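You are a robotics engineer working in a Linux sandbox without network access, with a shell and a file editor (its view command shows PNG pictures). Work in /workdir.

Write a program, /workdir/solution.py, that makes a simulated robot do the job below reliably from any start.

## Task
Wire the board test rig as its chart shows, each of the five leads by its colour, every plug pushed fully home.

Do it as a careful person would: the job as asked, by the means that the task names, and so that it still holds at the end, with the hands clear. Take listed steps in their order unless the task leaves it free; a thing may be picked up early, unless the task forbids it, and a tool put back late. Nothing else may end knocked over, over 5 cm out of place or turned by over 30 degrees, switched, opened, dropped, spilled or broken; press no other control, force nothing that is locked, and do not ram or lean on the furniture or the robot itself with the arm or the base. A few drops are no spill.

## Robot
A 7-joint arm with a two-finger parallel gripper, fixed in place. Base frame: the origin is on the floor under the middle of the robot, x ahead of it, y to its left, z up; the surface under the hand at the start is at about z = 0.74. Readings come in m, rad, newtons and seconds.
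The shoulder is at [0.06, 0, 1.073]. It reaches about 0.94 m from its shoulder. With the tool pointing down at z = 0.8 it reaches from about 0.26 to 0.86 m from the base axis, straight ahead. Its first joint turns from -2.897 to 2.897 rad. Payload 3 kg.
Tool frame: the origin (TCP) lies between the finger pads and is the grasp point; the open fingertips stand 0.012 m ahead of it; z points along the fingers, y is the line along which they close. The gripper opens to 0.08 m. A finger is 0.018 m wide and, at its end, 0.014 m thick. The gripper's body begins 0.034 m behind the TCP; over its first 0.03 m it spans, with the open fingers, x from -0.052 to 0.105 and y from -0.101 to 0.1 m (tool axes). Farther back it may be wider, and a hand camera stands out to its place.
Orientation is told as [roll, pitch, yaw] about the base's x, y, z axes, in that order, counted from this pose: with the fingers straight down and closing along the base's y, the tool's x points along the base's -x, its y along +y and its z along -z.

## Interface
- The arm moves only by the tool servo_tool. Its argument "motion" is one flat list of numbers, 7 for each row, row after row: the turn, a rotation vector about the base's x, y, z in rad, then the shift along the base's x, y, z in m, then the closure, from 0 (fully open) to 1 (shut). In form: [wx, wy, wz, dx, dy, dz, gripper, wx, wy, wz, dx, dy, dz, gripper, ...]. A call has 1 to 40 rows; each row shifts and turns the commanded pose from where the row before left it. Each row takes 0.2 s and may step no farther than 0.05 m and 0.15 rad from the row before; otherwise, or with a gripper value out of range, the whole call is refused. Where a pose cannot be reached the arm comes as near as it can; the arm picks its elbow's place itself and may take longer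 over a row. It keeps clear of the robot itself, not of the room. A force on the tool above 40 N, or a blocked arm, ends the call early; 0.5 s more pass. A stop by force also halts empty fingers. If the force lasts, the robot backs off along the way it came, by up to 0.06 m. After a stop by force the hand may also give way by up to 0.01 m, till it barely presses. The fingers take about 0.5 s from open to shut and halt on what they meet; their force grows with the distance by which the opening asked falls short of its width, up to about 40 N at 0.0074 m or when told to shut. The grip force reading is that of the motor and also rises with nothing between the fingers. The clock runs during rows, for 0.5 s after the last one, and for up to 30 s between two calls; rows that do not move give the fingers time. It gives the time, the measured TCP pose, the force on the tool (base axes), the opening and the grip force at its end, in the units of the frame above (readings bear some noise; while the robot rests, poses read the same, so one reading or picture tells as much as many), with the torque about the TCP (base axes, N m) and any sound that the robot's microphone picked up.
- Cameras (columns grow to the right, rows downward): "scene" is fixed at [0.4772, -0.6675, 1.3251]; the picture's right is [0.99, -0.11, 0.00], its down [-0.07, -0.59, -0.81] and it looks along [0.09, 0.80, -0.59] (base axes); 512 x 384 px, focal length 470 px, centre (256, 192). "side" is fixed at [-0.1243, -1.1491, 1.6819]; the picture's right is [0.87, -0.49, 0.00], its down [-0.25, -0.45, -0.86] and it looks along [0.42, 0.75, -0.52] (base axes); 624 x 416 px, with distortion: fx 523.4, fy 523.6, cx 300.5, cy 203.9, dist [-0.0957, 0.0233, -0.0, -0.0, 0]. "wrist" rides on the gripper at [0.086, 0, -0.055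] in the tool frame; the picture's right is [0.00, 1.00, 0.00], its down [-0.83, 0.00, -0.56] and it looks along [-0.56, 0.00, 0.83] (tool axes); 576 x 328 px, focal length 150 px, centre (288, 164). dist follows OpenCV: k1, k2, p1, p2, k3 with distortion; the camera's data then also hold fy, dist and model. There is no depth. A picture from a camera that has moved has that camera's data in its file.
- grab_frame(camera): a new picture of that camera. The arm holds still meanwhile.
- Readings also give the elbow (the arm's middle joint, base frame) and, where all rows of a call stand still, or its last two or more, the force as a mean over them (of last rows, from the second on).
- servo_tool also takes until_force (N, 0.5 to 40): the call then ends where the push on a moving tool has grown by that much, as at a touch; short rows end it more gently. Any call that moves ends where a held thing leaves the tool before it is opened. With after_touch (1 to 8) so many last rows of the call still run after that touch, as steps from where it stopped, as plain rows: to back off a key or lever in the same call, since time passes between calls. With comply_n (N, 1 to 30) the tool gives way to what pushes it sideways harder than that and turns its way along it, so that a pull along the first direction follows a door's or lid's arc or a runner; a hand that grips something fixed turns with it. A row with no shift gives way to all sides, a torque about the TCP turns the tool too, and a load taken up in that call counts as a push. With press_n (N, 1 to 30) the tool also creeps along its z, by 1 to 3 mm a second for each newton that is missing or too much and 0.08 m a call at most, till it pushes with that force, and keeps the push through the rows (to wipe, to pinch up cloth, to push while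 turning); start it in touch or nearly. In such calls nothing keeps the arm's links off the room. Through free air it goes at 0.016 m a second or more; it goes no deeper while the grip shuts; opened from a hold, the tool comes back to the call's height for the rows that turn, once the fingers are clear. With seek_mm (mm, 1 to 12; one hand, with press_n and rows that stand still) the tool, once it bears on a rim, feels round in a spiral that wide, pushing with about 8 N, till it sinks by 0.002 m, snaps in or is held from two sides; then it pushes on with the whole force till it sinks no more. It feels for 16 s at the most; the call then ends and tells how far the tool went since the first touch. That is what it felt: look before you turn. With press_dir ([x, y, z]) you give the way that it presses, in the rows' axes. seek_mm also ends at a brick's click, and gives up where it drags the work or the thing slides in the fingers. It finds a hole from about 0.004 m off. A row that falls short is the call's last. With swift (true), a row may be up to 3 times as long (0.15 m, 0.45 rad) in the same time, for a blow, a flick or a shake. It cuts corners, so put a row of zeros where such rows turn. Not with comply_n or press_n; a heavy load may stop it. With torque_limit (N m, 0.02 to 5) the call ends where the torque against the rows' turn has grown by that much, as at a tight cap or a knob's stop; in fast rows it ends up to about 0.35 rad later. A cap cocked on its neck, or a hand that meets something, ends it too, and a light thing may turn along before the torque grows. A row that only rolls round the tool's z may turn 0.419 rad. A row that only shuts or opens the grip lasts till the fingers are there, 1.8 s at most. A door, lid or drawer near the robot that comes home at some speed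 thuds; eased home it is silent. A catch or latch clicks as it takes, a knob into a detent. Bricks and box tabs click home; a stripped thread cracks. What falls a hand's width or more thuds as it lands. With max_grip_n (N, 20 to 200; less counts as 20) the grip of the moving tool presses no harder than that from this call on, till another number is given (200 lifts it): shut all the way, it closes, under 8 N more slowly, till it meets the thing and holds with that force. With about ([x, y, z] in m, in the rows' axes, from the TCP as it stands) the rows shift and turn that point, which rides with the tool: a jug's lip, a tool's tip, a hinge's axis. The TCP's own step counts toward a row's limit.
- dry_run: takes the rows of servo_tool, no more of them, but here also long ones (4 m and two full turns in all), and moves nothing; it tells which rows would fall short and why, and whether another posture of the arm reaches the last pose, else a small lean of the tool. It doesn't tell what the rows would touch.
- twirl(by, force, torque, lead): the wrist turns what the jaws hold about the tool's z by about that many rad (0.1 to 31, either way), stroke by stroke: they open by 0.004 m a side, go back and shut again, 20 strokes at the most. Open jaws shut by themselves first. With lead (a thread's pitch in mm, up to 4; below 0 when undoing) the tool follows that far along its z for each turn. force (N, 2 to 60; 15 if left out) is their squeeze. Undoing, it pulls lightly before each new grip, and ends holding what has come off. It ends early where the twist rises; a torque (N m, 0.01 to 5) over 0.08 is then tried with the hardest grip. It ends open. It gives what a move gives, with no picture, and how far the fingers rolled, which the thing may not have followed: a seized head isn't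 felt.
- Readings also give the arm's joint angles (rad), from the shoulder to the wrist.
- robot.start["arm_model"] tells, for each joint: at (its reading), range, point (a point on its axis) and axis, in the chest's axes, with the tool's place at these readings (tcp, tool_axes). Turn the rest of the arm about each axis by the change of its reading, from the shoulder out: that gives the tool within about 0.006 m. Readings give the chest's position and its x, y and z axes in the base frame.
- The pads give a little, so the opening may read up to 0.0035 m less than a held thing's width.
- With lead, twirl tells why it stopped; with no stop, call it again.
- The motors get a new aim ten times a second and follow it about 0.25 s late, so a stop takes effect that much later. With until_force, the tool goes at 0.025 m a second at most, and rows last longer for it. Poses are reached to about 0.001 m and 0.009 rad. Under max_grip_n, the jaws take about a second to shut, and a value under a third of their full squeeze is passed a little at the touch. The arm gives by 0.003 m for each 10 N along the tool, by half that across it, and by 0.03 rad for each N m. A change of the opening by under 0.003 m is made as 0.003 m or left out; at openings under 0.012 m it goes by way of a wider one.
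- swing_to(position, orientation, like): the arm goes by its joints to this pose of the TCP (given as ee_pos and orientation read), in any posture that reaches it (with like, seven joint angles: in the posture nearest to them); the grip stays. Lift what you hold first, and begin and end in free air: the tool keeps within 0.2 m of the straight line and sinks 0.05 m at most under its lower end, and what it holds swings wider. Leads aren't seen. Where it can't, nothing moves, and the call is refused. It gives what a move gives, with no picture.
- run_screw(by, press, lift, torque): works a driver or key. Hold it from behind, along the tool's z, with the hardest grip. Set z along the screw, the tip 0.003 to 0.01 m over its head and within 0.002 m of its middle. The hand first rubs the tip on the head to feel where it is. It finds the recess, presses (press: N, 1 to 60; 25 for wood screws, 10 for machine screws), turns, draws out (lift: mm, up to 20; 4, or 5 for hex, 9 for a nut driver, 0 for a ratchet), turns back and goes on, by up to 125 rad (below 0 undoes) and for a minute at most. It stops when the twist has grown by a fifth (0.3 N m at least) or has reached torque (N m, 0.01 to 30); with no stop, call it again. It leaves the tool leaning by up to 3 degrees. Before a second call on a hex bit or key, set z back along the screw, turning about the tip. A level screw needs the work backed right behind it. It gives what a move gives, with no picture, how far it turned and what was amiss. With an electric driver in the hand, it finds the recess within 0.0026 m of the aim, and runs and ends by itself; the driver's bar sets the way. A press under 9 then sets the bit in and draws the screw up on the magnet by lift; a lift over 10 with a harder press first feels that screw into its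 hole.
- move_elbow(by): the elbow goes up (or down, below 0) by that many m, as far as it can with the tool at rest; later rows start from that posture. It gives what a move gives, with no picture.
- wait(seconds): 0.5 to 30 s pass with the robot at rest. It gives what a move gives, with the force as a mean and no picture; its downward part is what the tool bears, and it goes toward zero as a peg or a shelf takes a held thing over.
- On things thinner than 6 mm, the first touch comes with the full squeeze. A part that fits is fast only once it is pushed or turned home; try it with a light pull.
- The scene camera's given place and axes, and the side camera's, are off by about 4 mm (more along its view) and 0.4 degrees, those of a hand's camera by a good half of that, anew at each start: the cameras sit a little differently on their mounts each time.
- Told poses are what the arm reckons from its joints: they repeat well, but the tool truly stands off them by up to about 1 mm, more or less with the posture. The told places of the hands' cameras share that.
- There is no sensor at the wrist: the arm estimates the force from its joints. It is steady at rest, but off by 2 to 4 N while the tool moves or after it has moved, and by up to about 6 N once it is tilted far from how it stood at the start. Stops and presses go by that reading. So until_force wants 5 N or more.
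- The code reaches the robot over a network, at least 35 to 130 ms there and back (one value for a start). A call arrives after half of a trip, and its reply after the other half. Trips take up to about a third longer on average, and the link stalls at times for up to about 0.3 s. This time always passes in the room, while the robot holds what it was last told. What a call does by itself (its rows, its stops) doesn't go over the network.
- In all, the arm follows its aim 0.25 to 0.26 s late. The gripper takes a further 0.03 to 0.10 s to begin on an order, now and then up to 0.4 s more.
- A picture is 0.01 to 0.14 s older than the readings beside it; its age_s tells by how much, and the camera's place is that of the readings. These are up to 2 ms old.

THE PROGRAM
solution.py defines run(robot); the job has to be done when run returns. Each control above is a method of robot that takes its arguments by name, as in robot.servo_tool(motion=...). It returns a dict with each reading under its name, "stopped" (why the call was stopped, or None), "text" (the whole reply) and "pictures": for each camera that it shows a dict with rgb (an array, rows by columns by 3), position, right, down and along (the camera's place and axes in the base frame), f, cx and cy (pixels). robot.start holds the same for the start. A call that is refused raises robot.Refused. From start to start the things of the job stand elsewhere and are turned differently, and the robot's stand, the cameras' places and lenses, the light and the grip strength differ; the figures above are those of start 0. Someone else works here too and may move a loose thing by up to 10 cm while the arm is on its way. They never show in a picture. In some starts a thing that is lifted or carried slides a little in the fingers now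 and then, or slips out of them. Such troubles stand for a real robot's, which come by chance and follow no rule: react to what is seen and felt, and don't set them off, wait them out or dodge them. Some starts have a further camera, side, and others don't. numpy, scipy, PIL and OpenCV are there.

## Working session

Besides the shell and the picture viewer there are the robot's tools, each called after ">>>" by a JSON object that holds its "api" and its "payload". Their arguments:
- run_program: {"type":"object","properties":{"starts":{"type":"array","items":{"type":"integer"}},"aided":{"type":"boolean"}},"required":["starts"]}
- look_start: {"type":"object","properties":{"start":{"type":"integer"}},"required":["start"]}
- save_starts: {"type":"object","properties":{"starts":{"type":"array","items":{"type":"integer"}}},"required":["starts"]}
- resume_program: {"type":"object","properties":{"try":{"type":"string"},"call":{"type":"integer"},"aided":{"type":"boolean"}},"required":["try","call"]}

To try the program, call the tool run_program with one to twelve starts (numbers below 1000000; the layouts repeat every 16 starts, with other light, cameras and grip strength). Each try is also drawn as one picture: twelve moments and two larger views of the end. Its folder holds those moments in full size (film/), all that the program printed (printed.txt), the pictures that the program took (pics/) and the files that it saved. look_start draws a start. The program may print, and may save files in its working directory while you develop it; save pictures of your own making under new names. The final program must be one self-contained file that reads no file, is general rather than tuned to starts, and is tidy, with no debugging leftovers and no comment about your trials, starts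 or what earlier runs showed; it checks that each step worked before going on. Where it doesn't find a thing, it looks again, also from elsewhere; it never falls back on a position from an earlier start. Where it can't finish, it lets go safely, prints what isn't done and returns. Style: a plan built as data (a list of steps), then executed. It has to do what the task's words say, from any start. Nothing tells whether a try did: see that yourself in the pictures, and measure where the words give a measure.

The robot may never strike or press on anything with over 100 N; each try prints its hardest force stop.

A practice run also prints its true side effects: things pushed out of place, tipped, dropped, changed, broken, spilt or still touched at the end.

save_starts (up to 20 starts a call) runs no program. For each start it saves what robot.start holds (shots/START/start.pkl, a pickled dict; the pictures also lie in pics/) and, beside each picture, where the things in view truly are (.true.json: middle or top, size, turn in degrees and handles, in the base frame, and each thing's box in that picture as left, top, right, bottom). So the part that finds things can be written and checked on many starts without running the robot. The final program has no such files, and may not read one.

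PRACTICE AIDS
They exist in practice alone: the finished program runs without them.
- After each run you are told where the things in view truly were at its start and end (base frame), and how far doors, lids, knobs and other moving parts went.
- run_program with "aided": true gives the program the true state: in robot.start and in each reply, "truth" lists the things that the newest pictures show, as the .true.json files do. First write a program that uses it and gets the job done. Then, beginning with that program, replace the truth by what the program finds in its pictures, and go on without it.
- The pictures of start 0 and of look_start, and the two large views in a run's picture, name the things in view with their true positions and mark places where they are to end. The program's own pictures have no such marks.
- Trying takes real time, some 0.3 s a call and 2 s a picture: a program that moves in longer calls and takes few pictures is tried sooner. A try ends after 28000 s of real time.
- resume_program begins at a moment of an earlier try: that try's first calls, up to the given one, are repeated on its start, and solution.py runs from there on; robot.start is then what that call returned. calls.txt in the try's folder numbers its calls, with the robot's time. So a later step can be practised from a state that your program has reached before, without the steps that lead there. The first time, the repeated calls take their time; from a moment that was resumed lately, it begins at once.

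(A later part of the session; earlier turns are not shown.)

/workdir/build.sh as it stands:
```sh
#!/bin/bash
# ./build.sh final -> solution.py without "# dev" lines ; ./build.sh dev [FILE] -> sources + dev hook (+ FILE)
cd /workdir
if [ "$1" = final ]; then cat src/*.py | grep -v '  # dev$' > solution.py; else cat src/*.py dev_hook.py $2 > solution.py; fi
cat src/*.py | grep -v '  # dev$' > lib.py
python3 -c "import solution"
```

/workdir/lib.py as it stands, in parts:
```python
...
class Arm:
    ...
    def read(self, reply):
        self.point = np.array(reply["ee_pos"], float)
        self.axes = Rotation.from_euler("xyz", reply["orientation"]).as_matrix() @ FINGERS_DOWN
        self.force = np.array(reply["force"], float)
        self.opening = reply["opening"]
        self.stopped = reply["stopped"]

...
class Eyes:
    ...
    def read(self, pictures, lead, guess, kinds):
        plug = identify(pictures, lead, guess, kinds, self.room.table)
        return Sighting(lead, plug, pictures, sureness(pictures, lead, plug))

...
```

```bash
cd /workdir && cat src/f_plugs.py src/g_eyes.py
```

```text
# ---------------------------------------------------------------- seeing plugs

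WORK_AREA = Box(np.zeros(3), np.eye(3), np.array([-0.40, -0.62, -0.002]), np.array([0.16, 0.42, 0.0]))
EDGE_BLUR = 0.55
STRIDE = 0.005


def all_but(lead):
    return [other for other in CHART.values() if other != lead]


def chroma(rgb):
    """Hue and saturation as one complex number."""
    red, green, blue = np.moveaxis(np.asarray(rgb, np.float32), -1, 0)
    return ((red - green) + 1j * (green - blue)) / (np.maximum(np.maximum(red, green), blue) + 15)


class Picture:
    """A view with what is known of the room: where it shows the bench, and how each lead's colour stands out."""

    def __init__(self, view, room):
        self.view = view
        rows, columns = view.room.shape
        pixels = np.stack(np.meshgrid(np.arange(0.5, columns, 2), np.arange(0.5, rows, 2)), -1)
        rays = view.ray(pixels)

        def full_size(mask):
            return cv2.resize(mask.astype(np.uint8), (columns, rows), interpolation=cv2.INTER_NEAREST) > 0

        hits = [box.is_hit(view.place, rays, 0.003) for box in room.fixtures]
        area = replace(WORK_AREA, origin=room.row.foot, axes=room.row.axes).is_hit(view.place, rays, 0.0)
        self.off_chart = full_size(area & ~hits[0]) & (view.room > 0)
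        self.bench = full_size(area & ~np.any(hits, axis=0)) & (view.room > 0)
        self.chroma = chroma(cv2.GaussianBlur(view.rgb, (0, 0), 0.4))
        self.light = view.rgb.mean(axis=2)
        self.likenesses = {}

    @cached_property
    def bench_light(self):
        """How bright the bare bench would be at each pixel."""
        shown = self.bench & (np.abs(self.chroma) < 0.15)
        light = self.light
        for band in (0.45, 0.2, 0.12):
            weight = shown.astype(np.float32)
            sums = sum(share * cv2.GaussianBlur(np.dstack([light * weight, weight])[::2, ::2], (0, 0), blur)
                       for share, blur in ((1.0, 6), (0.01, 20)))
            level = cv2.resize((sums[..., 0] + 1e-5 * GREY[0]) / (sums[..., 1] + 1e-5), light.shape[::-1])
            shown &= np.abs(light / level - 1) < band
        return level

    def likeness(self, lead):
        """For each pixel how much it looks like the lead (0 to 1), and whether that can be told there."""
        if lead.name not in self.likenesses:
            plain = np.clip((0.3 - np.abs(self.chroma)) / 0.15, 0, 1)
            if lead.colour == DARK:
                level = 0.9 * self.bench_light
                found = (level - self.light) / (0.62 * level) * plain, self.bench
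            elif lead.colour == WHITE:
                level = self.bench_light
                rise = np.clip(self.view.brightest - level, 0.14 * level, 0.45 * level)
                found = (self.light - level) / rise * plain, self.bench
            else:
                share = self.chroma / chroma(lead.colour)
                found = share.real * np.clip((0.45 - np.abs(np.angle(share))) / 0.15, 0, 1), self.off_chart
            self.likenesses[lead.name] = np.clip(found[0], 0, 1.1).astype(np.float32), found[1]
        return self.likenesses[lead.name]

    def any_of(self, leads):
        names = tuple(lead.name for lead in leads)
        if names not in self.likenesses:
            self.likenesses[names] = np.max([np.multiply(*self.likeness(CHART[name])) for name in names], axis=0)
        return self.likenesses[names]


def sweep(pictures, lead, points):
    """How much the points look like the lead in all the pictures that show them; 0 if fewer than two do."""
    total, least, count = 0.0, 1.0, 0
    for picture in pictures:
        likeness, known = picture.likeness(lead)
        shown = picture.view.sample(known.astype(np.float32), points) > 0.7
        value = picture.view.sample(likeness, points)
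        total, least, count = total + value * shown, np.minimum(least, np.where(shown, value, 1.0)), count + shown
    return np.where(count >= 2, (total / np.maximum(count, 1) + least) / 2, 0.0).astype(np.float32)


def bar_filter(angle, cell):
    """A filter that answers to a plug's body lying at that angle from the rows' axis, and not to a cable."""
    rows, columns = np.meshgrid(*[span(-18, 18, cell)] * 2, indexing="ij")
    along = np.abs(rows * math.cos(angle) + columns * math.sin(angle))
    across = np.abs(columns * math.cos(angle) - rows * math.sin(angle))
    core, edges, flanks = across < 2.5, (across >= 2.5) & (across < 6), (across > 9) & (across < 13)
    parts = [(part & (along < 11)).astype(np.float32) for part in (core, edges, flanks)]
    return sum(weight * part / part.sum() for weight, part in zip((0.2, 0.8, -0.5), parts))


def thick_spots(pictures, lead, room, count=5):
    """The likeliest places of the lead's plugs, each as (middle, bearing of its length)."""
    cell, angles = 2.0, np.radians(np.arange(0, 180, 15))
    rows, columns = (span(low / MM, high / MM, cell) * MM for low, high in zip(WORK_AREA.low[:2], WORK_AREA.high[:2]))
    back, left, _ = room.row.axes.T
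    filters = [bar_filter(angle, cell) for angle in angles]
    spots = []
    for height in (0.007, 0.017, 0.028, 0.04, 0.052, 0.065, 0.08):
        points = plane(room.row.foot + UP * height, back, left, rows, columns)
        image = sweep(pictures, lead, points)
        answers = np.array([cv2.filter2D(image, -1, kernel) for kernel in filters])
        best = answers.max(axis=0)
        for cell_at in map(tuple, np.argwhere((best > 0.25) & (best == ndimage.maximum_filter(best, 9)))):
            spots.append((best[cell_at], points[cell_at], room.row.yaw + angles[answers[:, cell_at[0], cell_at[1]].argmax()]))
    kept = []
    for _, middle, yaw in sorted(spots, key=lambda spot: -spot[0]):
        if all(np.linalg.norm((middle - other) * (1, 1, 0.5)) > 0.018 for other, _ in kept):
            kept.append((middle, yaw))
    return kept[:count]


def soft_quads(pixels, quads):
    """How much each of the convex quadrangles covers each pixel, with blurred edges."""
    sides = np.roll(quads, -1, axis=1) - quads
    normals = sides[..., ::-1] * (-1, 1) / (np.linalg.norm(sides, axis=-1, keepdims=True) + 1e-9)
    normals *= np.sign(np.einsum("qd,qd->q", quads[:, 2] - quads[:, 0], normals[:, 0]) + 1e-12)[:, None, None]
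    inside = normals @ pixels.T - np.einsum("qsd,qsd->qs", normals, quads)[..., None]
    steps = 0.5 + 0.5 * np.tanh(inside / (2 * EDGE_BLUR))
    return np.maximum(steps[:, :2] + steps[:, 2:] - 1, 0).prod(axis=1)


def plug_parts(plug, view, pixels):
    """How much the body's three visible faces, the cable's end and the pin cover each pixel, and the faces' normals."""
    length, width, height = plug.kind.body
    half, middle = np.array([length, width, height]) / 2, np.array([-length / 2, 0.0, 0.0])
    eye = (view.place - plug.shoulder) @ plug.axes
    facing = np.diag(np.where(eye > middle, 1.0, -1.0))
    ring = np.array([(-1, -1), (-1, 1), (1, 1), (1, -1)])
    quads = [middle + (facing[k] + ring @ np.eye(3)[[k - 1, k - 2]]) * half for k in range(3)]
    shown = [abs(eye[k] - middle[k]) > half[k] for k in range(3)]
    across = unit([0.0, eye[2], -eye[1]])
    pin = np.abs(across[1:]) @ plug.kind.pin[1:] / 2 if plug.kind.name != "banana" else plug.kind.pin[1] / 2
    for (near, wide), (far, narrow) in (((-length, 0.003), (-length - 0.008, 0.0025)),
                                        ((-length - 0.008, 0.0019), (-length - 0.02, 0.0019)),
                                        ((0.0, pin), (plug.kind.pin[0], pin))):
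        quads.append([across * radius + (x, 0, 0)
                      for x, radius in ((near, -wide), (near, wide), (far, narrow), (far, -narrow))])
    cover = soft_quads(pixels, view.project(plug.shoulder + np.array(quads) @ plug.axes.T))
    faces = cover[:3] * np.array(shown)[:, None]
    free = np.maximum(1 - faces.sum(axis=0), 0)
    return np.vstack([faces, (cover[3] + cover[4]) * free, cover[5] * free]), facing @ plug.axes.T


class Evidence:
    """The pixels round a plug in some pictures, and how well a pose of the plug explains them."""

    def __init__(self, pictures, lead, plug, radius=0.014, reach=0.021, anywhere=False):
        self.lead, self.patches = lead, []
        for picture in pictures:
            view = picture.view
            likeness, known = picture.likeness(lead)
            known = view.room > 0 if anywhere else known
            mask = np.zeros(known.shape, np.uint8)
            for point in (plug.middle + plug.axes[:, 0] * ahead for ahead in np.linspace(-reach, reach, 8)):
                depth = (point - view.place) @ view.axes[2]
                if depth > 0.03:
                    centre = tuple(int(x) for x in view.project(point).round())
                    cv2.circle(mask, centre, math.ceil(radius * view.focal / depth), 1, -1)
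            hidden = picture.any_of(other for other in all_but(lead) if other.colour not in (DARK, WHITE)) > 0.6
            rows, columns = np.nonzero(mask & known & ~hidden)
            if len(rows) > 0.3 * mask.sum() > 0:
                self.patches.append((view, np.stack([columns, rows], -1).astype(float), likeness[rows, columns]))

    def misses(self, plug):
        """What is left of each pixel when every part of the plug is given the shade that suits it best."""
        left = []
        for view, pixels, values in self.patches:
            parts, normals = plug_parts(plug, view, pixels)
            if self.lead.colour == WHITE:
                usual = np.array([*np.clip(normals[:, 2] * 1.2, 0.0, 0.9), 0.6, 0.3, 0.0])
                firmness = np.array([3.0, 3.0, 3.0, 10.0, 1.0, 30.0])
            else:
                usual, firmness = np.array([0.95, 0.95, 0.95, 0.9, 0.0, 0.0]), np.array([30.0, 30, 30, 60, 20, 30])
            parts = np.vstack([parts, 1 - parts.sum(axis=0)])
            shades = np.linalg.solve(parts @ parts.T + np.diag(firmness), parts @ values + firmness * usual)
            left += [values - shades @ parts, np.sqrt(firmness) * (shades - usual)]
        return np.concatenate(left)

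    def score(self, plug):
        """The share of the pictures' variation that this pose explains."""
        total = sum(((values - values.mean()) ** 2).sum() for _, _, values in self.patches)
        return 1 - (self.misses(plug) ** 2).sum() / max(total, 1.0) if self.patches else -1.0

    def fit(self, make, start, leeway):
        """The best plug make(x) for numbers x near start; leeway tells how far each may stray."""
        def residuals(x):
            return np.concatenate([self.misses(make(start + x * leeway)), 0.5 * x])

        if not self.patches:
            return make(start)
        found = least_squares(residuals, np.zeros(len(start)), loss="soft_l1", f_scale=0.25, max_nfev=25,
                              ftol=1e-4, xtol=1e-3)
        return make(start + found.x * leeway)


def fit_free(evidence, plug):
    """The pose near this one that explains the evidence best."""
    return evidence.fit(lambda x: Plug.about(plug.kind, x[:3], *x[3:]),
                        np.array([*plug.middle, plug.yaw, plug.dip, plug.roll]), np.array([0.01] * 3 + [0.4] * 3))


def fit_lying(evidence, plug, table):
    """The same for a plug that lies flat on the bench."""
    height = table + plug.kind.body[2] / 2
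    return evidence.fit(lambda x: Plug.about(plug.kind, (x[0], x[1], height), x[2]),
                        np.array([*plug.middle[:2], plug.yaw]), np.array([0.01, 0.01, 0.4]))


def read_plug(evidence, guesses, table):
    """The best fit from any of the guesses, flat on the bench if that serves as well."""
    free = max((fit_free(evidence, guess) for guess in guesses), key=evidence.score)
    lying = max((fit_lying(evidence, replace(free, kind=kind), table) for kind in {guess.kind for guess in guesses}),
                key=evidence.score)
    plug = lying if evidence.score(lying) > evidence.score(free) - 0.025 else free
    alike = 4 if plug.kind.name == "banana" else 2
    return replace(plug, roll=wrap(alike * plug.roll) / alike)


def sureness(pictures, lead, plug):
    """How well a plug explains the pixels round it, or those close beside it where other things lie near."""
    close = Evidence(pictures, lead, plug, plug.kind.body[1] / 2 + 0.0045, 0.013)
    return max(Evidence(pictures, lead, plug).score(plug), close.score(plug))


def identify(pictures, lead, guess, kinds, table):
    """The best reading of a guessed plug, of any of the kinds and either way round."""
    plug = fit_free(Evidence(pictures, lead, guess, 0.017), guess)
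    for _ in range(3):
        guesses = [Plug.about(kind, plug.middle, *angles) for kind in kinds
                   for angles in ((plug.yaw, plug.dip), (plug.yaw + math.pi, -plug.dip))]
        plug = read_plug(Evidence(pictures, lead, plug), guesses, table)
        if np.linalg.norm(plug.middle - guesses[0].middle) < 0.003:
            break
    return plug


def looks_home(pictures, lead, seat):
    """Whether the pictures show the plug's rear end where it is when the plug is home."""
    out = -seat.axes[:, 0]
    evidence = Evidence(pictures, lead, seat.shifted(out * 0.011), 0.01, 0.012, anywhere=True)
    score, stands_out = max((evidence.score(seat.shifted(out * by)), by) for by in span(-0.003, 0.012, 0.0005))
    print(f'    look {lead.name} n{len(evidence.patches)} {score:.2f} out {stands_out * 1000:.1f}')  # dev
    return score > 0.4 and stands_out < 0.0018


def trace_cable(pictures, lead, part, length, table):
    """Follow the cable in 3-D from the rear of a plug, or of a piece of it. Gives points a STRIDE apart."""
    bends = np.array(list(itertools.product((-0.3, -0.15, 0.0, 0.15, 0.3), repeat=2)))
    steps = np.column_stack([np.ones(len(bends)), bends])
    steps *= STRIDE / np.linalg.norm(steps, axis=1, keepdims=True)
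    rear = -part.kind.body[0]
    paths, scores = np.array([[part.point(rear + STRIDE), part.point(rear)]]), np.zeros(1)
    for _ in range(round(length / STRIDE)):
        ahead = paths[:, -1] - paths[:, -2]
        left = np.cross(UP + (0.01, 0.0, 0.0), ahead)
        frame = np.stack([ahead, left, np.cross(ahead, left)], 1)
        points = paths[:, -1:] + steps @ (frame / np.linalg.norm(frame, axis=-1, keepdims=True))
        points[..., 2] = np.maximum(points[..., 2], table + CABLE.body[2] / 2)
        totals = (scores[:, None] + sweep(pictures, lead, points) - 0.8 * (bends ** 2).sum(axis=1)).ravel()
        points, order = points.reshape(-1, 3), np.argsort(-totals)
        _, distinct = np.unique((points[order] / 0.0015).round(), axis=0, return_index=True)
        kept = order[np.sort(distinct)[:200]]
        paths, scores = np.concatenate([paths[kept // len(bends)], points[kept, None]], 1), totals[kept]
    return paths[0, 1:]


def cable_pieces(pictures, lead, path):
    """The well-seen pieces of a traced cable, each as (how far along it lies, piece); they point back along it."""
    seen = sweep(pictures, lead, path[None])[0]
    backs = {k: unit(path[k - 2] - path[k + 2]) for k in range(3, len(path) - 2) if seen[k - 2:k + 3].min() > 0.25}
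    return [(k * STRIDE, Plug.about(CABLE, path[k], bearing(back), -math.asin(back[2]))) for k, back in backs.items()]


def covered_length(pictures, lead, plug, path):
    """How far behind the plug's shoulder another lead last lies across it or its cable's end; 0 if none does."""
    corners = np.vstack([plug.shoulder, path])
    lengths = np.concatenate([[0.0], plug.kind.body[0] + STRIDE * np.arange(len(path))])
    marks = span(0.002, 0.13, MM)
    points = np.stack([np.interp(marks, lengths, axis) for axis in corners.T], -1)[None]
    lasts = []
    for picture in pictures:
        own = picture.view.sample(picture.likeness(lead)[0], points)[0]
        other = picture.view.sample(picture.any_of(all_but(lead)), points)[0]
        lasts.append(marks[(other > 0.6) & (own < 0.45)].max(initial=0.0))
    return float(np.median(lasts))


OVERVIEWS = (
    [((-80, left, 0), 0, 22) for left in (-390, -230, -70, 90)],
    [((depth, left, 0), side, 25) for left, side in ((-420, 40), (-220, -30), (-20, 30), (200, -30))
     for depth in (-20, -230)])


SURE, LIKELY = 0.66, 0.45


@dataclass(frozen=True)
class Sighting:
    """A plug, or a piece of cable that lies behind (m) its plug, with the pictures that show it and how surely.

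    Covered tells how much of the lead's end (m) would have to be drawn out from under another lead.
    """
    lead: Lead
    part: Plug
    pictures: list = ()
    score: float = 0.0
    behind: float = 0.0
    covered: float = 0.0


class Eyes:
    """Finds plugs with the wrist camera, and remembers the newest pictures of the bench."""

    def __init__(self, arm, room):
        self.arm, self.room = arm, room
        self.wide = []

    def pictures(self, sights, distance, floor):
        """Pictures of (target, side, slant) in turn, as far as the arm can take them."""
        self.arm.width = FULL_OPENING
        views = [look_at(self.arm, self.room, target, self.room.row.yaw + rad(side), rad(slant), distance, floor)
                 for target, side, slant in sights]
        return [Picture(view, self.room) for view in views if view]

    def look_closely(self, target):
        near = self.pictures([(target, -45, 30), (target, 0, 8), (target, 45, 30)], 0.2, 0.12)
        return near if len(near) > 1 else near + self.wide

    def is_loose(self, plug):
        """Whether this is neither a plug in its socket nor a socket's coloured ring."""
        sockets = [self.room.seat((name, socket)) for name, model in INSTRUMENTS.items() for socket in model.sockets]
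        return (all(np.linalg.norm(plug.middle - seat.middle) > 0.014 for seat in self.room.seated.values())
                and all(np.linalg.norm(plug.middle - seat.shoulder) > 0.011 for seat in sockets))

    def read(self, pictures, lead, guess, kinds):
        plug = identify(pictures, lead, guess, kinds, self.room.table)
        return Sighting(lead, plug, pictures, sureness(pictures, lead, plug))

    def distinct(self, sightings):
        """The sightings that may be loose plugs, the surest first and each plug once."""
        kept = []
        for seen in sorted(sightings, key=lambda seen: -seen.score):
            if seen.score > LIKELY and self.is_loose(seen.part) and all(
                    np.linalg.norm(seen.part.middle - other.part.middle) > 0.009 for other in kept):
                kept.append(seen)
        return kept

    def overview(self, lead, kind, sights):
        """Take new pictures of the whole bench. Gives the likeliest of the lead's plugs in them."""
        sights = [(self.room.row.point(place), side, slant) for place, side, slant in sights]
        if np.linalg.norm(sights[0][0] - self.arm.point) > np.linalg.norm(sights[-1][0] - self.arm.point):
            sights.reverse()
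        self.wide = self.pictures(sights, 0.28, 0.19)
        sightings = [self.read(self.wide, lead, Plug.about(kind, middle, yaw), [kind])
                     for middle, yaw in thick_spots(self.wide, lead, self.room)]
        return [seen.part for seen in self.distinct(sightings)[:4]]

    def find(self, lead):
        """The lead's loose plugs, the nearest to the rig first. If none is seen for sure, the likeliest."""
        self.arm.robot.tag = 'find ' + lead.name  # dev
        kinds = [self.room.seat(end).kind for end in lead.ends if end not in self.room.seated]
        found, sure = [], []
        for sights in OVERVIEWS:
            guesses = self.overview(lead, kinds[0], sights)
            while guesses and len(sure) < len(kinds):
                guesses.sort(key=lambda guess, first=guesses[0]: np.linalg.norm(guess.middle - first.middle) > 0.07)
                group = [guess for guess in guesses[:len(kinds) - len(sure)]
                         if np.linalg.norm(guess.middle - guesses[0].middle) <= 0.07]
                del guesses[:len(group)]
                near = self.look_closely(np.mean([guess.middle for guess in group], axis=0))
                found += [self.read(near, lead, guess, set(kinds)) for guess in group]
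                for seen in found[-len(group):]: self.arm.robot.note(lead, seen.part, f'find {seen.score:.2f}')  # dev
                sure = [seen for seen in self.distinct(found) if seen.score > SURE]
            if sure:
                break
        plugs = sorted(sure or self.distinct(found)[:1], key=lambda seen: self.room.gap(seen.part.middle))
        return [replace(seen, covered=covered_length(seen.pictures, lead, seen.part, self.trace(seen)))
                for seen in plugs]

    def trace(self, seen, length=0.17):
        return trace_cable(seen.pictures, seen.lead, seen.part, length, self.room.table)

    def cable_behind(self, seen):
        """Pieces of cable that lead to this plug."""
        return [replace(seen, part=piece, behind=along + seen.part.kind.body[0])
                for along, piece in cable_pieces(seen.pictures, seen.lead, self.trace(seen))]

    def cable_beyond(self, lead, seat):
        """The same for a plug that is out of sight, by following the cable from the lead's other end."""
        pieces = cable_pieces(self.wide, lead, self.trace(Sighting(lead, seat, self.wide), lead.length - 0.08))
        far = [(along, piece) for along, piece in pieces if self.room.gap(piece.middle) > 0.03]
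        if len(far) < 10:
            return []
        along, start = far[-10]
        near = self.look_closely(start.middle)
        return [Sighting(lead, Plug.about(CABLE, piece.middle, piece.yaw + math.pi), near,
                         behind=max(0.03, lead.length - 0.035 - along - farther))
                for farther, piece in cable_pieces(near, lead, self.trace(Sighting(lead, start, near), 0.08))]

    def confirm(self, seen):
        """Look at the plug from just above it. Gives its pose, if it still lies where it was seen."""
        self.arm.robot.tag = 'hover ' + seen.lead.name  # dev
        picture = Picture(self.arm.look(), self.room)
        alone = sureness([picture], seen.lead, seen.part)
        self.arm.robot.note(seen.lead, seen.part, f'hover {alone:.2f}')  # dev
        if Evidence([picture], seen.lead, seen.part).patches and alone < 0.55 * seen.score:
            raise Trouble("the plug is no longer where it was")
        return read_plug(Evidence([*seen.pictures, picture], seen.lead, seen.part), [seen.part], self.room.table)

    def clutter(self, pictures, points, plug, leads=CHART.values()):
        """Which of the points (a 2-D array) all the pictures show as taken by these leads, this plug aside."""
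        least, count = 1.0, 0
        for picture in pictures:
            view = picture.view
            shown = view.sample(picture.bench.astype(np.float32), points) > 0.7
            shown &= ~Box.around(plug).is_hit(view.place, points - view.place, 0.002)
            value = view.sample(picture.any_of(leads), points)
            least, count = np.minimum(least, np.where(shown, value, 1.0)), count + shown
        return (least > 0.45) & (count >= 2)

    def in_fingers_way(self, grasp):
        """How many square millimetres of other leads lie where the fingers would come down and close."""
        plug, pose = grasp.part, grasp.pose
        ahead, left = heading(pose.yaw), pose.axes[:, 1]
        corners = pose.point + np.array([(x, 0, z) for x in (-0.009, 0.009) for z in (0.012, -0.02)]) @ pose.axes.T
        lowest = corners[corners[:, 2].argmin()]
        beside = span(plug.kind.body[1] / 2 + 0.003, jaw_width(plug.kind) / 2 + 0.015, MM)
        area = 0
        for height in (0.002, 0.007, 0.014, 0.024):
            rise = self.room.table + height + 0.003 - lowest[2]
            if rise > 0:
                level = [(corner - pose.point) @ ahead for corner in corners if corner[2] < lowest[2] + rise]
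                along = span(min(level) - min(rise, 0.005), max(level) + min(rise, 0.005), MM)
                origin = np.array([*pose.point[:2], self.room.table + height])
                points = plane(origin, ahead, left, along, np.concatenate([-beside, beside]))
                area = max(area, int(self.clutter(grasp.pictures, points, plug).sum()))
        return area

    def crowding(self, seen, depths, lefts):
        """For a grid of places (mm, in the row's axes), the share of the bench round them that other leads take."""
        row, cell = self.room.row, 2
        points = plane(row.foot + UP * 0.003, *row.axes.T[:2], span(-400, 0, cell) * MM, span(-600, 400, cell) * MM)
        taken = self.clutter(self.wide, points, seen.part, all_but(seen.lead))
        share = ndimage.gaussian_filter(taken.astype(float), 25 / cell)
        return share[np.ix_((np.array(depths) + 400) // cell, (np.array(lefts) + 600) // cell)]

    def bench_free(self, place, plug):
        """Whether no lead, the given plug aside, lies round this place."""
        points = plane(place.middle * (1, 1, 0) + UP * (self.room.table + 0.003), place.axes[:, 0], place.axes[:, 1],
                       span(-0.026, 0.03, 0.002), span(-0.03, 0.03, 0.002))
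        return self.clutter(self.wide, points, plug).sum() < 4

    def doubtful(self, ends):
        """Those of these neighbouring sockets in which the plug is not seen to be home."""
        self.arm.robot.tag = 'check ' + ends[0][0]  # dev
        upright = self.room.seated[ends[0]].dip > 0
        target = np.mean([self.room.seated[end].middle for end in ends], axis=0)
        doubtful, pictures = ends, []
        for sides in ((-30, 30), (0,)):
            if doubtful:
                pictures += self.pictures([(target, side, 62 if upright else 25) for side in sides], 0.17, 0.15)
                doubtful = [end for end in doubtful if not looks_home(pictures, LEAD_IN[end], self.room.seated[end])]
        return doubtful
```

```bash
cd /workdir && cat dev_hook.py pl.sh t_seat.py t_top.py show.py mkres.py ed.py
```

```text
import pickle as _pk, time as _time
np.set_printoptions(precision=4,suppress=True,linewidth=200)
class _Spy:
    def __init__(s,r): s._r=r; s.start=r.start; s.Refused=r.Refused; s.n=0; s.last=r.start; s.truth=r.start.get('truth'); s.tag=''
    def __getattr__(s,k):
        f=getattr(s._r,k)
        def g(**a):
            d=f(**a)
            if k=='grab_frame':
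                s.truth=d.get('truth'); P=d['pictures'][a['camera']]
                _pk.dump(dict(P=P,p=s.last['ee_pos'],ori=s.last['orientation'],o=s.last['opening'],q=s.last['joint angles'],truth=s.truth,tag=s.tag,t=s.last['clock']),open(f'v{s.n:03d}.pkl','wb')); s.n+=1
            elif 'ee_pos' in d:
                s.last=d
                if d['stopped'] and ('as much as was asked' not in d['stopped'] or a.get('until_force',0)>7): print('    [stop]',d['clock'],d['stopped'][:60],d['force'],d['ee_pos'])
            return d
        return g

def truth_plugs(truth,lead):
    out=[]
    for t in truth or ():
        if t['name'].startswith(lead.name) and 'plug' in t['name']:
            kind=PLUG_KINDS['banana' if 'banana' in t['name'] else 'wide' if 'wide' in t['name'] else 'small']
            p=Plug(kind,np.array(t['centre']),rad(t['yaw']+90),rad(90-t['tilt']))
            out.append(p.shifted(p.axes[:,0]*(kind.body[0]+0.008-kind.pin[0])/2))
    return out
def centre(p): return p.point((p.kind.pin[0]-p.kind.body[0]-0.008)/2)
def _note(s,lead,p,txt):
    T=truth_plugs(s.truth,lead); row=s.w.room.row; out=''
    if T:
        t=min(T,key=lambda t:np.linalg.norm(centre(t)-centre(p)))
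        out=f"true-est {((centre(t)-centre(p))@p.axes*1000).round(1).tolist()} yaw {math.degrees(wrap(t.yaw-p.yaw)):.0f} dip {math.degrees(t.dip):.0f}{'' if t.kind==p.kind else ' KIND'}"
    print(f"    {txt} {p.kind.name} {((p.middle-row.foot)@row.axes*1000).round().astype(int).tolist()} y{math.degrees(wrap(p.yaw-row.yaw)):.0f} d{math.degrees(p.dip):.0f} r{math.degrees(p.roll):.0f} #{s.n-1}",out)

_Spy.note=_note
#!/bin/bash
# short log: ./pl.sh RUN [grep -v pattern]
cut -c1-150 runs/$1/printed.txt | grep -v "${2:-^    seated\|^    touch 0\.\|^    refit\|^\. }" | sed 's/true-est//; s/banana/b/; s/  */ /g'
from dev import *
import sys
# t_seat.py RUN : how far each plug stands out of its seat (mm), whenever that changes
run=sys.argv[1]; room,mount=rig(run); last={}
for f in sorted(glob.glob(f'runs/{run}/v*.pkl')):
    d=L(f); 
    if not d['truth']: continue
    S=seats_true(room,d['truth']); txt=''
    for end,lead in LEAD_IN.items():
        T=truth_plugs(d['truth'],lead)
        x=S[end][2]*1000 if end in S else (99 if len(T)==2 else None)
        if x is None: continue
        if abs(x-last.get(end,99))>0.7: txt+=f" {end[1]}:{x:.1f}"; last[end]=x
    if txt: print(f"#{f[-7:-4]} {d['tag']} t{d['t']:.0f}{txt};",end=' ')
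print()
from dev import *
import sys
def top(run,ks,cell=0.0016):
    room,mount=rig(run); row=room.row
    pts=plane(row.foot+UP*0.003,row.axes[:,0],row.axes[:,1],span(0.1,-0.36,-cell),span(0.42,-0.58,-cell))
    out=np.zeros(pts.shape,np.float32); best=np.full(pts.shape[:2],9.0)
    for k in ks:
        v=view(run,k,mount); d=np.linalg.norm(pts-v.place,axis=-1); ok=(v.sample(v.room,pts)>0.99)&(d<best)
        out[ok]=v.sample(v.rgb,pts)[ok]; best[ok]=d[ok]
    im=u8(out); cv2.putText(im,f"{run} {ks[0]} {v.d['tag']}",(3,16),0,0.5,(0,255,0),1); return im
if __name__=='__main__':
    # t_top.py cols RUN:first | RUN:colour:index ...
    ims=[]
    for a in sys.argv[2:]:
        p=a.split(':'); run=p[0]
        k=int(p[1]) if p[1].isdigit() else [g for n,g in groups(run,'find') if n==p[1]][int(p[2])][0]
        ims.append(top(run,range(k,k+4)))
    mont(ims,int(sys.argv[1]),'v/m.png')
import sys,glob
from tools import *
# show.py RUN list | show.py RUN scale cols n1 n2 ...
run=sys.argv[1]
if sys.argv[2]=='list':
    last=None
    for f in sorted(glob.glob(f'runs/{run}/v*.pkl')):
        d=L(f)
        if d['tag']!=last: print(f[-7:-4],d['tag'],round(d['t']),end=' | ')
        last=d['tag']
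else:
    sc=float(sys.argv[2]); ims=[]
    for k in sys.argv[4:]:
        im=bgr(f'runs/{run}/v{int(k):03d}.pkl')
        if sc>1: 
            w=int(288/sc);h=int(150/sc); im=im[max(0,150-h):150+h,288-w:288+w]; im=up(im,sc)
        else: im=im[:290].copy()
        cv2.putText(im,k,(3,18),0,0.6,(0,255,0),2); ims.append(im)
    mont(ims,int(sys.argv[3]),'v/m.png')
# mkres.py RUN : prints code that rebuilds a Wiring with that run's rig (for resume_program experiments)
import sys
from tools import *
pl,mount=L(f'runs/{sys.argv[1]}/rig.pkl')
print("def make_job(robot):\n    robot=_Spy(robot); job=robot.w=Wiring(robot)")
print("    job.room=Room({"+", ".join(f"{n!r}:Placement(np.array({p[0].tolist()}),{float(p[1])})" for n,p in pl.items())+"})")
print(f"    job.arm.mount=np.array({mount.tolist()})")
print("    job.eyes=Eyes(job.arm,job.room); job.planner=Planner(job.arm,job.room,job.eyes)")
print("    _pk.dump(({n:(p.foot,p.yaw) for n,p in job.room.placements.items()},job.arm.mount),open('rig.pkl','wb'))")
print("    return job")
def sub(path,*pairs):
    s=open(path).read()
    for a,b in pairs:
        assert s.count(a)==1,(path,a,s.count(a))
        s=s.replace(a,b)
    open(path,'w').write(s)
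def cut(path,a,b):
    s=open(path).read(); i=s.index(a); j=s.index(b,i) if b else len(s); return s[i:j]
```

```bash
cd /workdir && grep -h -A2 '\[short\]' runs/*/printed.txt | cut -c1-400 | head -30; ls runs | tail -12; head -c 1500 runs/019_start3/calls.txt; grep -n -i "short" runs/*/calls.txt | head
```

```text
    [short] [ 1.2 -0.2 12.8] [ 1.6 -1.7  8.3] [0.672, 0.799, -0.461, 2.243, 0.003, -0.572, 0.464] clock: 871.5
ee_pos: [0.6736, 0.1194, 0.802]
orientation: [-0.002, -0.786, -0.004]
017_start2
017_start4
017_start5
017_start9
018_start2
019_start1
019_start3
019_start6
019_start7
019_start8
019_start9
020_start3
1 1.6 s servo_tool
2 2.4 s servo_tool
3 2.5 s grab_frame
4 3.3 s dry_run
5 5.1 s servo_tool
6 5.9 s servo_tool
7 6.0 s grab_frame
8 6.2 s dry_run
9 9.0 s servo_tool
10 9.8 s servo_tool
11 9.9 s grab_frame
12 10.1 s dry_run
13 15.7 s servo_tool
14 16.4 s servo_tool
15 16.6 s grab_frame
16 16.7 s dry_run
17 19.5 s servo_tool
18 20.3 s servo_tool
19 20.4 s grab_frame
20 20.5 s dry_run
21 24.1 s servo_tool
22 24.9 s servo_tool
23 25.0 s grab_frame
24 25.1 s dry_run
25 27.9 s servo_tool
26 28.7 s servo_tool
27 28.8 s grab_frame
28 29.0 s dry_run
29 34.8 s servo_tool
30 35.6 s servo_tool
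31 35.7 s grab_frame
32 35.8 s dry_run
33 42.4 s servo_tool
34 43.2 s servo_tool
35 43.3 s grab_frame
36 43.4 s dry_run
37 45.8 s servo_tool
38 46.6 s servo_tool
39 46.7 s grab_frame
40 46.8 s dry_run
41 49.6 s servo_tool
42 50.4 s servo_tool
43 50.5 s grab_frame
44 50.6 s dry_run
45 56.4 s servo_tool
46 57.2 s servo_tool
47 57.3 s grab_frame
48 57.4 s dry_run
49 64.0 s servo_tool
50 64.8 s servo_tool
51 64.9 s grab_frame
52 65.1 s dry_run
53 67.2 s servo_tool
54 68.1 s servo_tool
55 68.2 s grab_frame
56 68.3 s dry_run
57 71.1 s servo_tool
58 71.9 s servo_tool
59 72.0 s grab_frame
60 72.1 s dry_run
61 75.0 s servo_tool
62 75.8 s servo_tool
63 75.8 s grab_frame
64 76.0 s dry_run
65 78.8 s servo_tool
66 79.6 s servo_tool
67 79.7 s grab_frame
68 79.8 s dry_run
69 82.6 s servo_tool
70 83.5 s servo_tool
71 83.6 s grab_frame
72 83.7 s dry_run
73 86.5 s servo_tool
74 87.3 s servo_tool
75 87.4 s grab_frame
```

```bash
cd /workdir && cut -c1-420 runs/020_start3/printed.txt | head -60; cat exp.py | tail -40
```

```text
   [ -0.   -0.6 -12. ] [0.6725, 0.1189, 0.813] [-0.012, -0.787, 0.005] 0.0113 0.0 [0.845, 0.845, -0.691, 2.255, -0.223, -0.571, 0.768] 
   [0.1 0.5 0.2] [0.6724, 0.1196, 0.8132] [0.005, -0.784, -0.007] 0.0113 -0.5 [0.796, 0.817, -0.63, 2.257, -0.18, -0.567, 0.698] 
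   [ 0.  0. -3.] [0.6726, 0.1195, 0.8105] [0.005, -0.784, -0.007] 0.0113 0.3 [0.794, 0.824, -0.628, 2.255, -0.178, -0.571, 0.7] 
   [ 0.  0. -3.] [0.6734, 0.1193, 0.8088] [0.004, -0.787, -0.007] 0.0113 2.4 [0.749, 0.81, -0.565, 2.253, -0.105, -0.572, 0.606] 
   [ 0.  0. -3.] [0.6735, 0.1191, 0.8065] [0.002, -0.789, -0.005] 0.0113 4.9 [0.67, 0.785, -0.457, 2.251, 0.005, -0.574, 0.457] 
   [ 0.  0. -3.] [0.6735, 0.1192, 0.8035] [0.004, -0.787, -0.007] 0.0113 2.6 [0.693, 0.803, -0.49, 2.246, -0.028, -0.578, 0.508] 
   [ 0.  0. -3.] [0.6735, 0.1192, 0.8035] [0.002, -0.787, -0.007] 0.0113 2.5 [0.693, 0.803, -0.49, 2.246, -0.028, -0.578, 0.508] clock: 869.1
   [ 0.  0. -3.] [0.6738, 0.1193, 0.8025] [-0.003, -0.784, -0.004] 0.0113 5.3 [0.674, 0.796, -0.461, 2.244, 0.002, -0.569, 0.464] 
   [ 0.  0. -3.] [0.6736, 0.1194, 0.802] [-0.002, -0.786, -0.004] 0.0113 8.1 [0.672, 0.799, -0.461, 2.243, 0.003, -0.572, 0.464] 
   [ 0.  0. -3.] [0.6736, 0.1194, 0.802] [-0.002, -0.786, -0.004] 0.0113 8.3 [0.672, 0.799, -0.461, 2.243, 0.003, -0.572, 0.464] clock: 871.5
    [short] [ 1.2 -0.2 12.8] [ 1.6 -1.7  8.3] [0.672, 0.799, -0.461, 2.243, 0.003, -0.572, 0.464] clock: 871.5
ee_pos: [0.6736, 0.1194, 0.802]
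orientation: [-0.002, -0.786, -0.004]
force: [1.6, -1.7, 8.3]
moment: [-0.31, -0.27, 0.15]
opening: 0.011
    push 17.0:0 14.3:1 12.6:3 10.3:5 7.3:3 7.3:3 6.3:6 5.8:9 | side [ 0. -1.] [ 2. -2.]
   [0. 0. 0.] [0.6736, 0.1194, 0.802] [-0.002, -0.786, -0.004] 0.0113 8.2 [0.672, 0.799, -0.461, 2.243, 0.003, -0.572, 0.464] 
   [0. 0. 0.] [0.6736, 0.1193, 0.8021] [-0.002, -0.786, -0.004] 0.0165 -1.4 [0.672, 0.799, -0.461, 2.244, 0.003, -0.574, 0.464] 
   [0.  0.  2.9] [0.6728, 0.1198, 0.7999] [0.005, -0.778, -0.007] 0.0165 -0.6 [0.665, 0.798, -0.454, 2.244, -0.003, -0.571, 0.468] 
   [0. 0. 0.] [0.6728, 0.1195, 0.8] [0.003, -0.778, -0.007] 0.0113 -0.9 [0.665, 0.798, -0.454, 2.244, -0.003, -0.571, 0.468] 
   [ 0.  0. -3.] [0.6728, 0.1195, 0.7999] [0.002, -0.78, -0.007] 0.0113 5.3 [0.667, 0.799, -0.456, 2.243, 0.0, -0.572, 0.466] 
   [ 0.  0. -3.] [0.6725, 0.1196, 0.7994] [0.003, -0.784, -0.009] 0.0113 10.8 [0.667, 0.803, -0.454, 2.243, 0.003, -0.578, 0.468] 
   [ 0.  0. -3.] [0.6726, 0.1197, 0.7989] [-0.002, -0.78, -0.007] 0.0113 12.8 [0.63, 0.791, -0.403, 2.239, 0.059, -0.571, 0.393] 
   [ 0.  0. -3.] [0.6726, 0.1197, 0.7989] [-0.002, -0.78, -0.007] 0.0113 12.7 [0.63, 0.791, -0.403, 2.241, 0.059, -0.571, 0.393] clock: 879.5
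   [ 0.  0. -3.] [0.6727, 0.1196, 0.7949] [0.002, -0.778, -0.009] 0.0113 10.3 [0.667, 0.815, -0.452, 2.234, 0.005, -0.574, 0.469] 
   [ 0.  0. -3.] [0.6726, 0.1196, 0.7948] [0.002, -0.782, -0.011] 0.0113 17.3 [0.667, 0.817, -0.452, 2.234, 0.009, -0.578, 0.469] 
   [ 0.  0. -3.] [0.6726, 0.1195, 0.7948] [0.002, -0.78, -0.011] 0.0113 17.2 [0.693, 0.827, -0.489, 2.234, -0.028, -0.578, 0.52] clock: 881.9
   [ 0.  0. -3.] [0.6726, 0.1195, 0.7948] [0.002, -0.782, -0.011] 0.0113 21.8 [0.695, 0.829, -0.489, 2.234, -0.024, -0.579, 0.52] 
   [ 0.   0.  -1.8] [0.6728, 0.1195, 0.7947] [0.001, -0.785, -0.011] 0.0113 26.0 [0.677, 0.824, -0.466, 2.232, -0.002, -0.583, 0.487] 
    push 5.9:0 5.8:6 5.3:12 4.8:14 4.8:14 0.8:11 0.7:18 0.7:18 0.7:23 0.6:27 | side [-0.1 -0.1] [3. 9.]
   [-0.8  0.1 15.6] [0.6731, 0.1195, 0.795] [-0.003, -0.77, -0.005] 0.0113 0.7 [0.674, 0.812, -0.464, 2.236, -0.009, -0.56, 0.483] 
   [0. 0. 0.] [0.6732, 0.1207, 0.7978] [-0.003, -0.77, -0.005] 0.0162 -0.2 [0.679, 0.803, -0.466, 2.239, -0.007, -0.555, 0.482] 
   [0. 0. 2.] [0.673, 0.1208, 0.7999] [-0.003, -0.77, -0.005] 0.0165 -1.0 [0.681, 0.798, -0.468, 2.243, -0.009, -0.553, 0.48] 
   [0. 0. 0.] [0.6729, 0.1203, 0.8001] [-0.005, -0.77, -0.005] 0.0113 -0.6 [0.681, 0.798, -0.469, 2.243, -0.007, -0.553, 0.478] 
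   [ 0.  0. -3.] [0.6729, 0.1204, 0.8] [-0.007, -0.772, -0.005] 0.0113 5.6 [0.682, 0.799, -0.469, 2.243, -0.003, -0.555, 0.478] 
   [ 0.  0. -3.] [0.6728, 0.1203, 0.7999] [-0.005, -0.775, -0.007] 0.0113 11.3 [0.682, 0.803, -0.469, 2.243, 0.0, -0.56, 0.478] 
   [ 0.  0. -3.] [0.6727, 0.1203, 0.7999] [-0.002, -0.778, -0.008] 0.0113 17.3 [0.682, 0.805, -0.468, 2.241, 0.002, -0.565, 0.478] 
   [ 0.  0. -3.] [0.6727, 0.1202, 0.7998] [0.0, -0.784, -0.01] 0.0113 23.5 [0.682, 0.808, -0.468, 2.241, 0.003, -0.572, 0.478] 
   [ 0.   0.  -1.3] [0.6727, 0.1201, 0.7997] [0.002, -0.785, -0.012] 0.0113 25.5 [0.682, 0.808, -0.468, 2.241, 0.005, -0.574, 0.48] 
    push 0.7:0 0.6:6 0.5:12 0.5:18 0.4:24 0.3:26 | side [-0.7 -0.2] [3. 7.]
   [-0.1  0.6 16.3] [0.6732, 0.1203, 0.8001] [-0.009, -0.768, -0.003] 0.0113 -6.1 [0.681, 0.796, -0.468, 2.243, -0.002, -0.55, 0.473] 
   [0. 0. 0.] [0.6732, 0.1202, 0.8001] [-0.01, -0.77, -0.001] 0.0174 -0.5 [0.681, 0.798, -0.468, 2.243, -0.002, -0.55, 0.471] 
   [-20.8   0.3  21.6] [0.6523, 0.1217, 0.8242] [-0.009, -0.77, -0.001] 0.0174 -0.2 [0.735, 0.705, -0.496, 2.34, 0.019, -0.552, 0.447] 
   [-20.8   0.3  41.6] [0.6315, 0.1215, 0.8663] [-0.007, -0.771, -0.002] 0.0174 -0.9 [0.81, 0.559, -0.553, 2.454, 0.047, -0.518, 0.389] 
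def make_job(robot):
    robot=_Spy(robot); job=robot.w=Wiring(robot)
    job.room=Room({'supply':Placement(np.array([0.6946911754301869, 0.24043975769767392, 0.7401038977334677]),-0.0012552168162383163), 'meter':Placement(np.array([0.6657706776160838, 0.09040843298595197, 0.740179103074889]),-0.0007429246586360313), 'board':Placement(np.array([0.6747051910574815, -0.06975483562393266, 0.7399117563597142]),-0.0029630734829225293), 'tester':Placement(np.array([0.684123735923851, -0.2346952704903851, 0.7401720290123681]),-0.0009865888865897576), 'hub':Placement(np.array([0.6844126101543774, -0.35462300609137287, 0.7398838105744164]),-0.001489727360009361)})
    job.arm.mount=np.array([-0.00046559372224926147, 0.0008629700693362856, -0.0030695561988595887, -0.0022620937418558287, -0.0028663066535471226, -0.0012897447797258629])
    job.eyes=Eyes(job.arm,job.room); job.planner=Planner(job.arm,job.room,job.eyes)
    _pk.dump(({n:(p.foot,p.yaw) for n,p in job.room.placements.items()},job.arm.mount),open('rig.pkl','wb'))
    return job
def run(robot):
    job=make_job(robot); a=job.arm; a.width=0.0
    f=a.robot.servo_tool
    def sv(**k):
        r=f(**k); print('  ',np.round(np.array(k['motion']).reshape(-1,7).sum(0)[3:6]*1000,1),r['ee_pos'],r['orientation'],r['opening'],r['force'][2],r['joint angles'],r['text'].split('\n')[0][:100] if 'short' in r['text'] else ''); return r
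    a.robot.servo_tool=sv
    seat=job.room.seat(("meter","A")); hold=working_holds(seat.kind)[0]
    hold=hold.as_gripped(a,standing_off(seat,0.015))
    try: job.push_home(("meter","A"),seat,hold,job.feel_in(seat,hold))
    except Trouble as t: print(t)
```

```bash
cd /workdir && ls runs/020_start3; head -3 runs/020_start3/calls.txt; tail -3 runs/020_start3/calls.txt; grep -n "86[0-9]\.[0-9] s" runs/019_start3/calls.txt; python3 - <<'E'
s=open('/workdir/exp.py').read()
s=s.replace("r['text'].split('\\n')[0][:100] if 'short' in r['text'] else ''","(repr(r['text'][-420:]),list(r.keys())) if 'short' in r['text'] else ''")
open('/workdir/exp.py','w').write(s)
E
./build.sh dev exp.py; tail -8 exp.py | cut -c1-300
```

```text
calls.txt
film
film.png
printed.txt
rig.pkl
solution.py
1 1.6 s servo_tool
2 2.4 s servo_tool
3 2.5 s grab_frame
748 894.5 s servo_tool
749 895.9 s servo_tool
750 897.4 s servo_tool
713:713 862.3 s servo_tool
714:714 863.1 s servo_tool
715:715 863.2 s grab_frame
716:716 864.2 s servo_tool
717:717 865.0 s servo_tool
718:718 865.9 s servo_tool
719:719 866.7 s servo_tool
720:720 867.5 s servo_tool
721:721 868.3 s servo_tool
722:722 869.1 s servo_tool
723:723 869.9 s servo_tool
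    f=a.robot.servo_tool
    def sv(**k):
        r=f(**k); print('  ',np.round(np.array(k['motion']).reshape(-1,7).sum(0)[3:6]*1000,1),r['ee_pos'],r['orientation'],r['opening'],r['force'][2],r['joint angles'],(repr(r['text'][-420:]),list(r.keys())) if 'short' in r['text'] else ''); return r
    a.robot.servo_tool=sv
    seat=job.room.seat(("meter","A")); hold=working_holds(seat.kind)[0]
    hold=hold.as_gripped(a,standing_off(seat,0.015))
    try: job.push_home(("meter","A"),seat,hold,job.feel_in(seat,hold))
    except Trouble as t: print(t)
```

>>> {"api": "resume_program", "payload": {"try": "019_start3", "call": 715}}

```text
start 3: the program ran to its end; ended at 895 s after 32 calls; force stops 0; side effects: none; picture: runs/021_start3/film.png
truly, at the start (base frame, m): red test lead middle [0.453, 0.173, 0.743]; red banana plug middle [0.419, 0.078, 0.746], turned 173.0 degrees; red banana plug middle [0.461, 0.073, 0.746], turned 173.0 degrees; yellow test lead middle [0.474, -0.093, 0.743]; yellow banana plug middle [0.402, -0.016, 0.746], turned 31.0 degrees; yellow banana plug middle [0.438, 0.006, 0.746], turned 31.0 degrees; black test lead middle [0.576, 0.05, 0.742]; black banana plug middle [0.582, -0.102, 0.746], turned -170.0 degrees; black banana plug middle [0.624, -0.095, 0.746], turned -170.0 degrees; white usb lead middle [0.498, -0.309, 0.742]; white wide usb plug middle [0.485, -0.213, 0.744], turned -5.0 degrees; white small usb plug middle [0.527, -0.217, 0.744], turned -5.0 degrees; blue usb lead middle [0.599, -0.329, 0.742]; blue wide usb plug middle [0.589, -0.228, 0.744], turned -6.0 degrees; blue small usb plug middle [0.63, -0.233, 0.744], turned -6.0 degrees
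truly, at the end (base frame, m): red test lead middle [0.624, 0.151, 0.792]; red banana plug middle [0.683, 0.12, 0.789], turned 89.0 degrees; red banana plug middle [0.684, 0.202, 0.766], turned -90.0 degrees; yellow test lead middle [0.474, -0.093, 0.743]; yellow banana plug middle [0.402, -0.016, 0.746], turned 31.0 degrees; yellow banana plug middle [0.438, 0.006, 0.746], turned 31.0 degrees; black test lead middle [0.622, 0.326, 0.747]; black banana plug middle [0.684, 0.278, 0.766], turned -90.0 degrees; black banana plug middle [0.501, 0.355, 0.747], turned 155.0 degrees; white usb lead middle [0.585, -0.296, 0.747]; white wide usb plug middle [0.673, -0.335, 0.754], turned -90.0 degrees; white small usb plug middle [0.672, -0.257, 0.753], turned -90.0 degrees; blue usb lead middle [0.587, -0.18, 0.747]; blue wide usb plug middle [0.673, -0.213, 0.753], turned -90.0 degrees; blue small usb plug middle [0.662, -0.112, 0.753], turned -90.0 degrees
8, 0.808, -0.424, 2.234, 0.042, -0.576, 0.421]\\nelbow: [0.304, 0.142, 1.237]\\nout of reach, approached as far as the arm can: row 1 (row 1: joint 6 at its end (1 is at the shoulder); short by 0.004 m and 0.0 rad)\\njoints allow a turn about the tool\'s z of: [1.92, -4.363]\\nchest position: [-0.0004, -0.0001, 1.0729]\\nchest axes: [[1.0, 0.0, 0.0005], [0.0, 1.0, 0.0001], [-0.0005, -0.0001, 1.0]]"', ['stopped', 'text', 'clock', 'ee_pos', 'orientation', 'force', 'moment', 'opening', 'grip_force', 'joint angles', 'elbow', 'out of reach, approached as far as the arm can', "joints allow a turn about the tool's z of", 'chest position', 'chest axes', 'pictures'])
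   [ 0.  0. -3.] [0.6733, 0.1197, 0.7957] [-0.004, -0.783, -0.004] 0.0113 20.9 [0.674, 0.819, -0.459, 2.234, 0.007, -0.578, 0.471] 
   [ 0.   0.  -2.4] [0.6733, 0.1196, 0.7956] [-0.003, -0.787, -0.005] 0.0113 26.7 [0.674, 0.822, -0.461, 2.232, 0.01, -0.583, 0.471] 
    push 6.7:0 6.6:6 6.6:7 5.9:11 5.3:14 5.2:14 1.2:11 1.2:16 1.2:16 1.2:21 1.1:27 | side [-0.2 -0.6] [3. 7.]
   [-0.4  0.5 19.1] [0.6737, 0.1196, 0.797] [-0.016, -0.766, 0.007] 0.0113 -3.9 [0.674, 0.803, -0.459, 2.236, 0.0, -0.552, 0.463] 
   [0. 0. 0.] [0.6739, 0.1198, 0.7977] [-0.016, -0.768, 0.009] 0.0165 -1.4 [0.672, 0.803, -0.459, 2.236, -0.002, -0.552, 0.461] 
   [0.  0.  2.6] [0.6734, 0.1209, 0.8034] [-0.005, -0.771, 0.002] 0.0165 -1.9 [0.672, 0.785, -0.459, 2.246, -0.003, -0.552, 0.461] 
   [0. 0. 0.] [0.6734, 0.1206, 0.8039] [-0.005, -0.77, 0.002] 0.0113 -1.5 [0.672, 0.784, -0.459, 2.246, -0.005, -0.55, 0.461] 
   [ 0.  0. -3.] [0.6733, 0.1206, 0.8039] [-0.007, -0.773, 0.0] 0.0113 3.8 [0.674, 0.785, -0.459, 2.246, 0.0, -0.552, 0.461] 
    [short] [0.     1.     8.7061] [-1.  -1.6  3.8] [0.674, 0.785, -0.459, 2.246, 0.0, -0.552, 0.461] clock: 889.4
ee_pos: [0.6733, 0.1206, 0.8039]
orientation: [-0.007, -0.773, 0.0]
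force: [-1.0, -1.6, 3.8]
moment: [-0.22, 0.02, -0.1]
opening: 0.0113

    push 1.3:0 | side [-1.2 -0.3] [1. 3.]
   [0. 0. 0.] [0.6733, 0.1206, 0.8039] [-0.007, -0.773, 0.0] 0.0113 4.2 [0.674, 0.785, -0.459, 2.246, 0.0, -0.552, 0.461] 
   [0. 0. 0.] [0.6733, 0.1205, 0.8039] [-0.005, -0.772, 0.0] 0.0174 -1.5 [0.67, 0.784, -0.457, 2.248, -0.003, -0.553, 0.461] 
   [-20.9   0.2  21.5] [0.6531, 0.1211, 0.8226] [-0.005, -0.772, 0.0] 0.0174 -1.1 [0.714, 0.709, -0.482, 2.337, 0.016, -0.562, 0.438] 
   [-20.9   0.2  41.5] [0.6317, 0.1214, 0.864] [-0.005, -0.772, 0.0] 0.0174 -1.3 [0.792, 0.56, -0.538, 2.452, 0.045, -0.525, 0.382]
```

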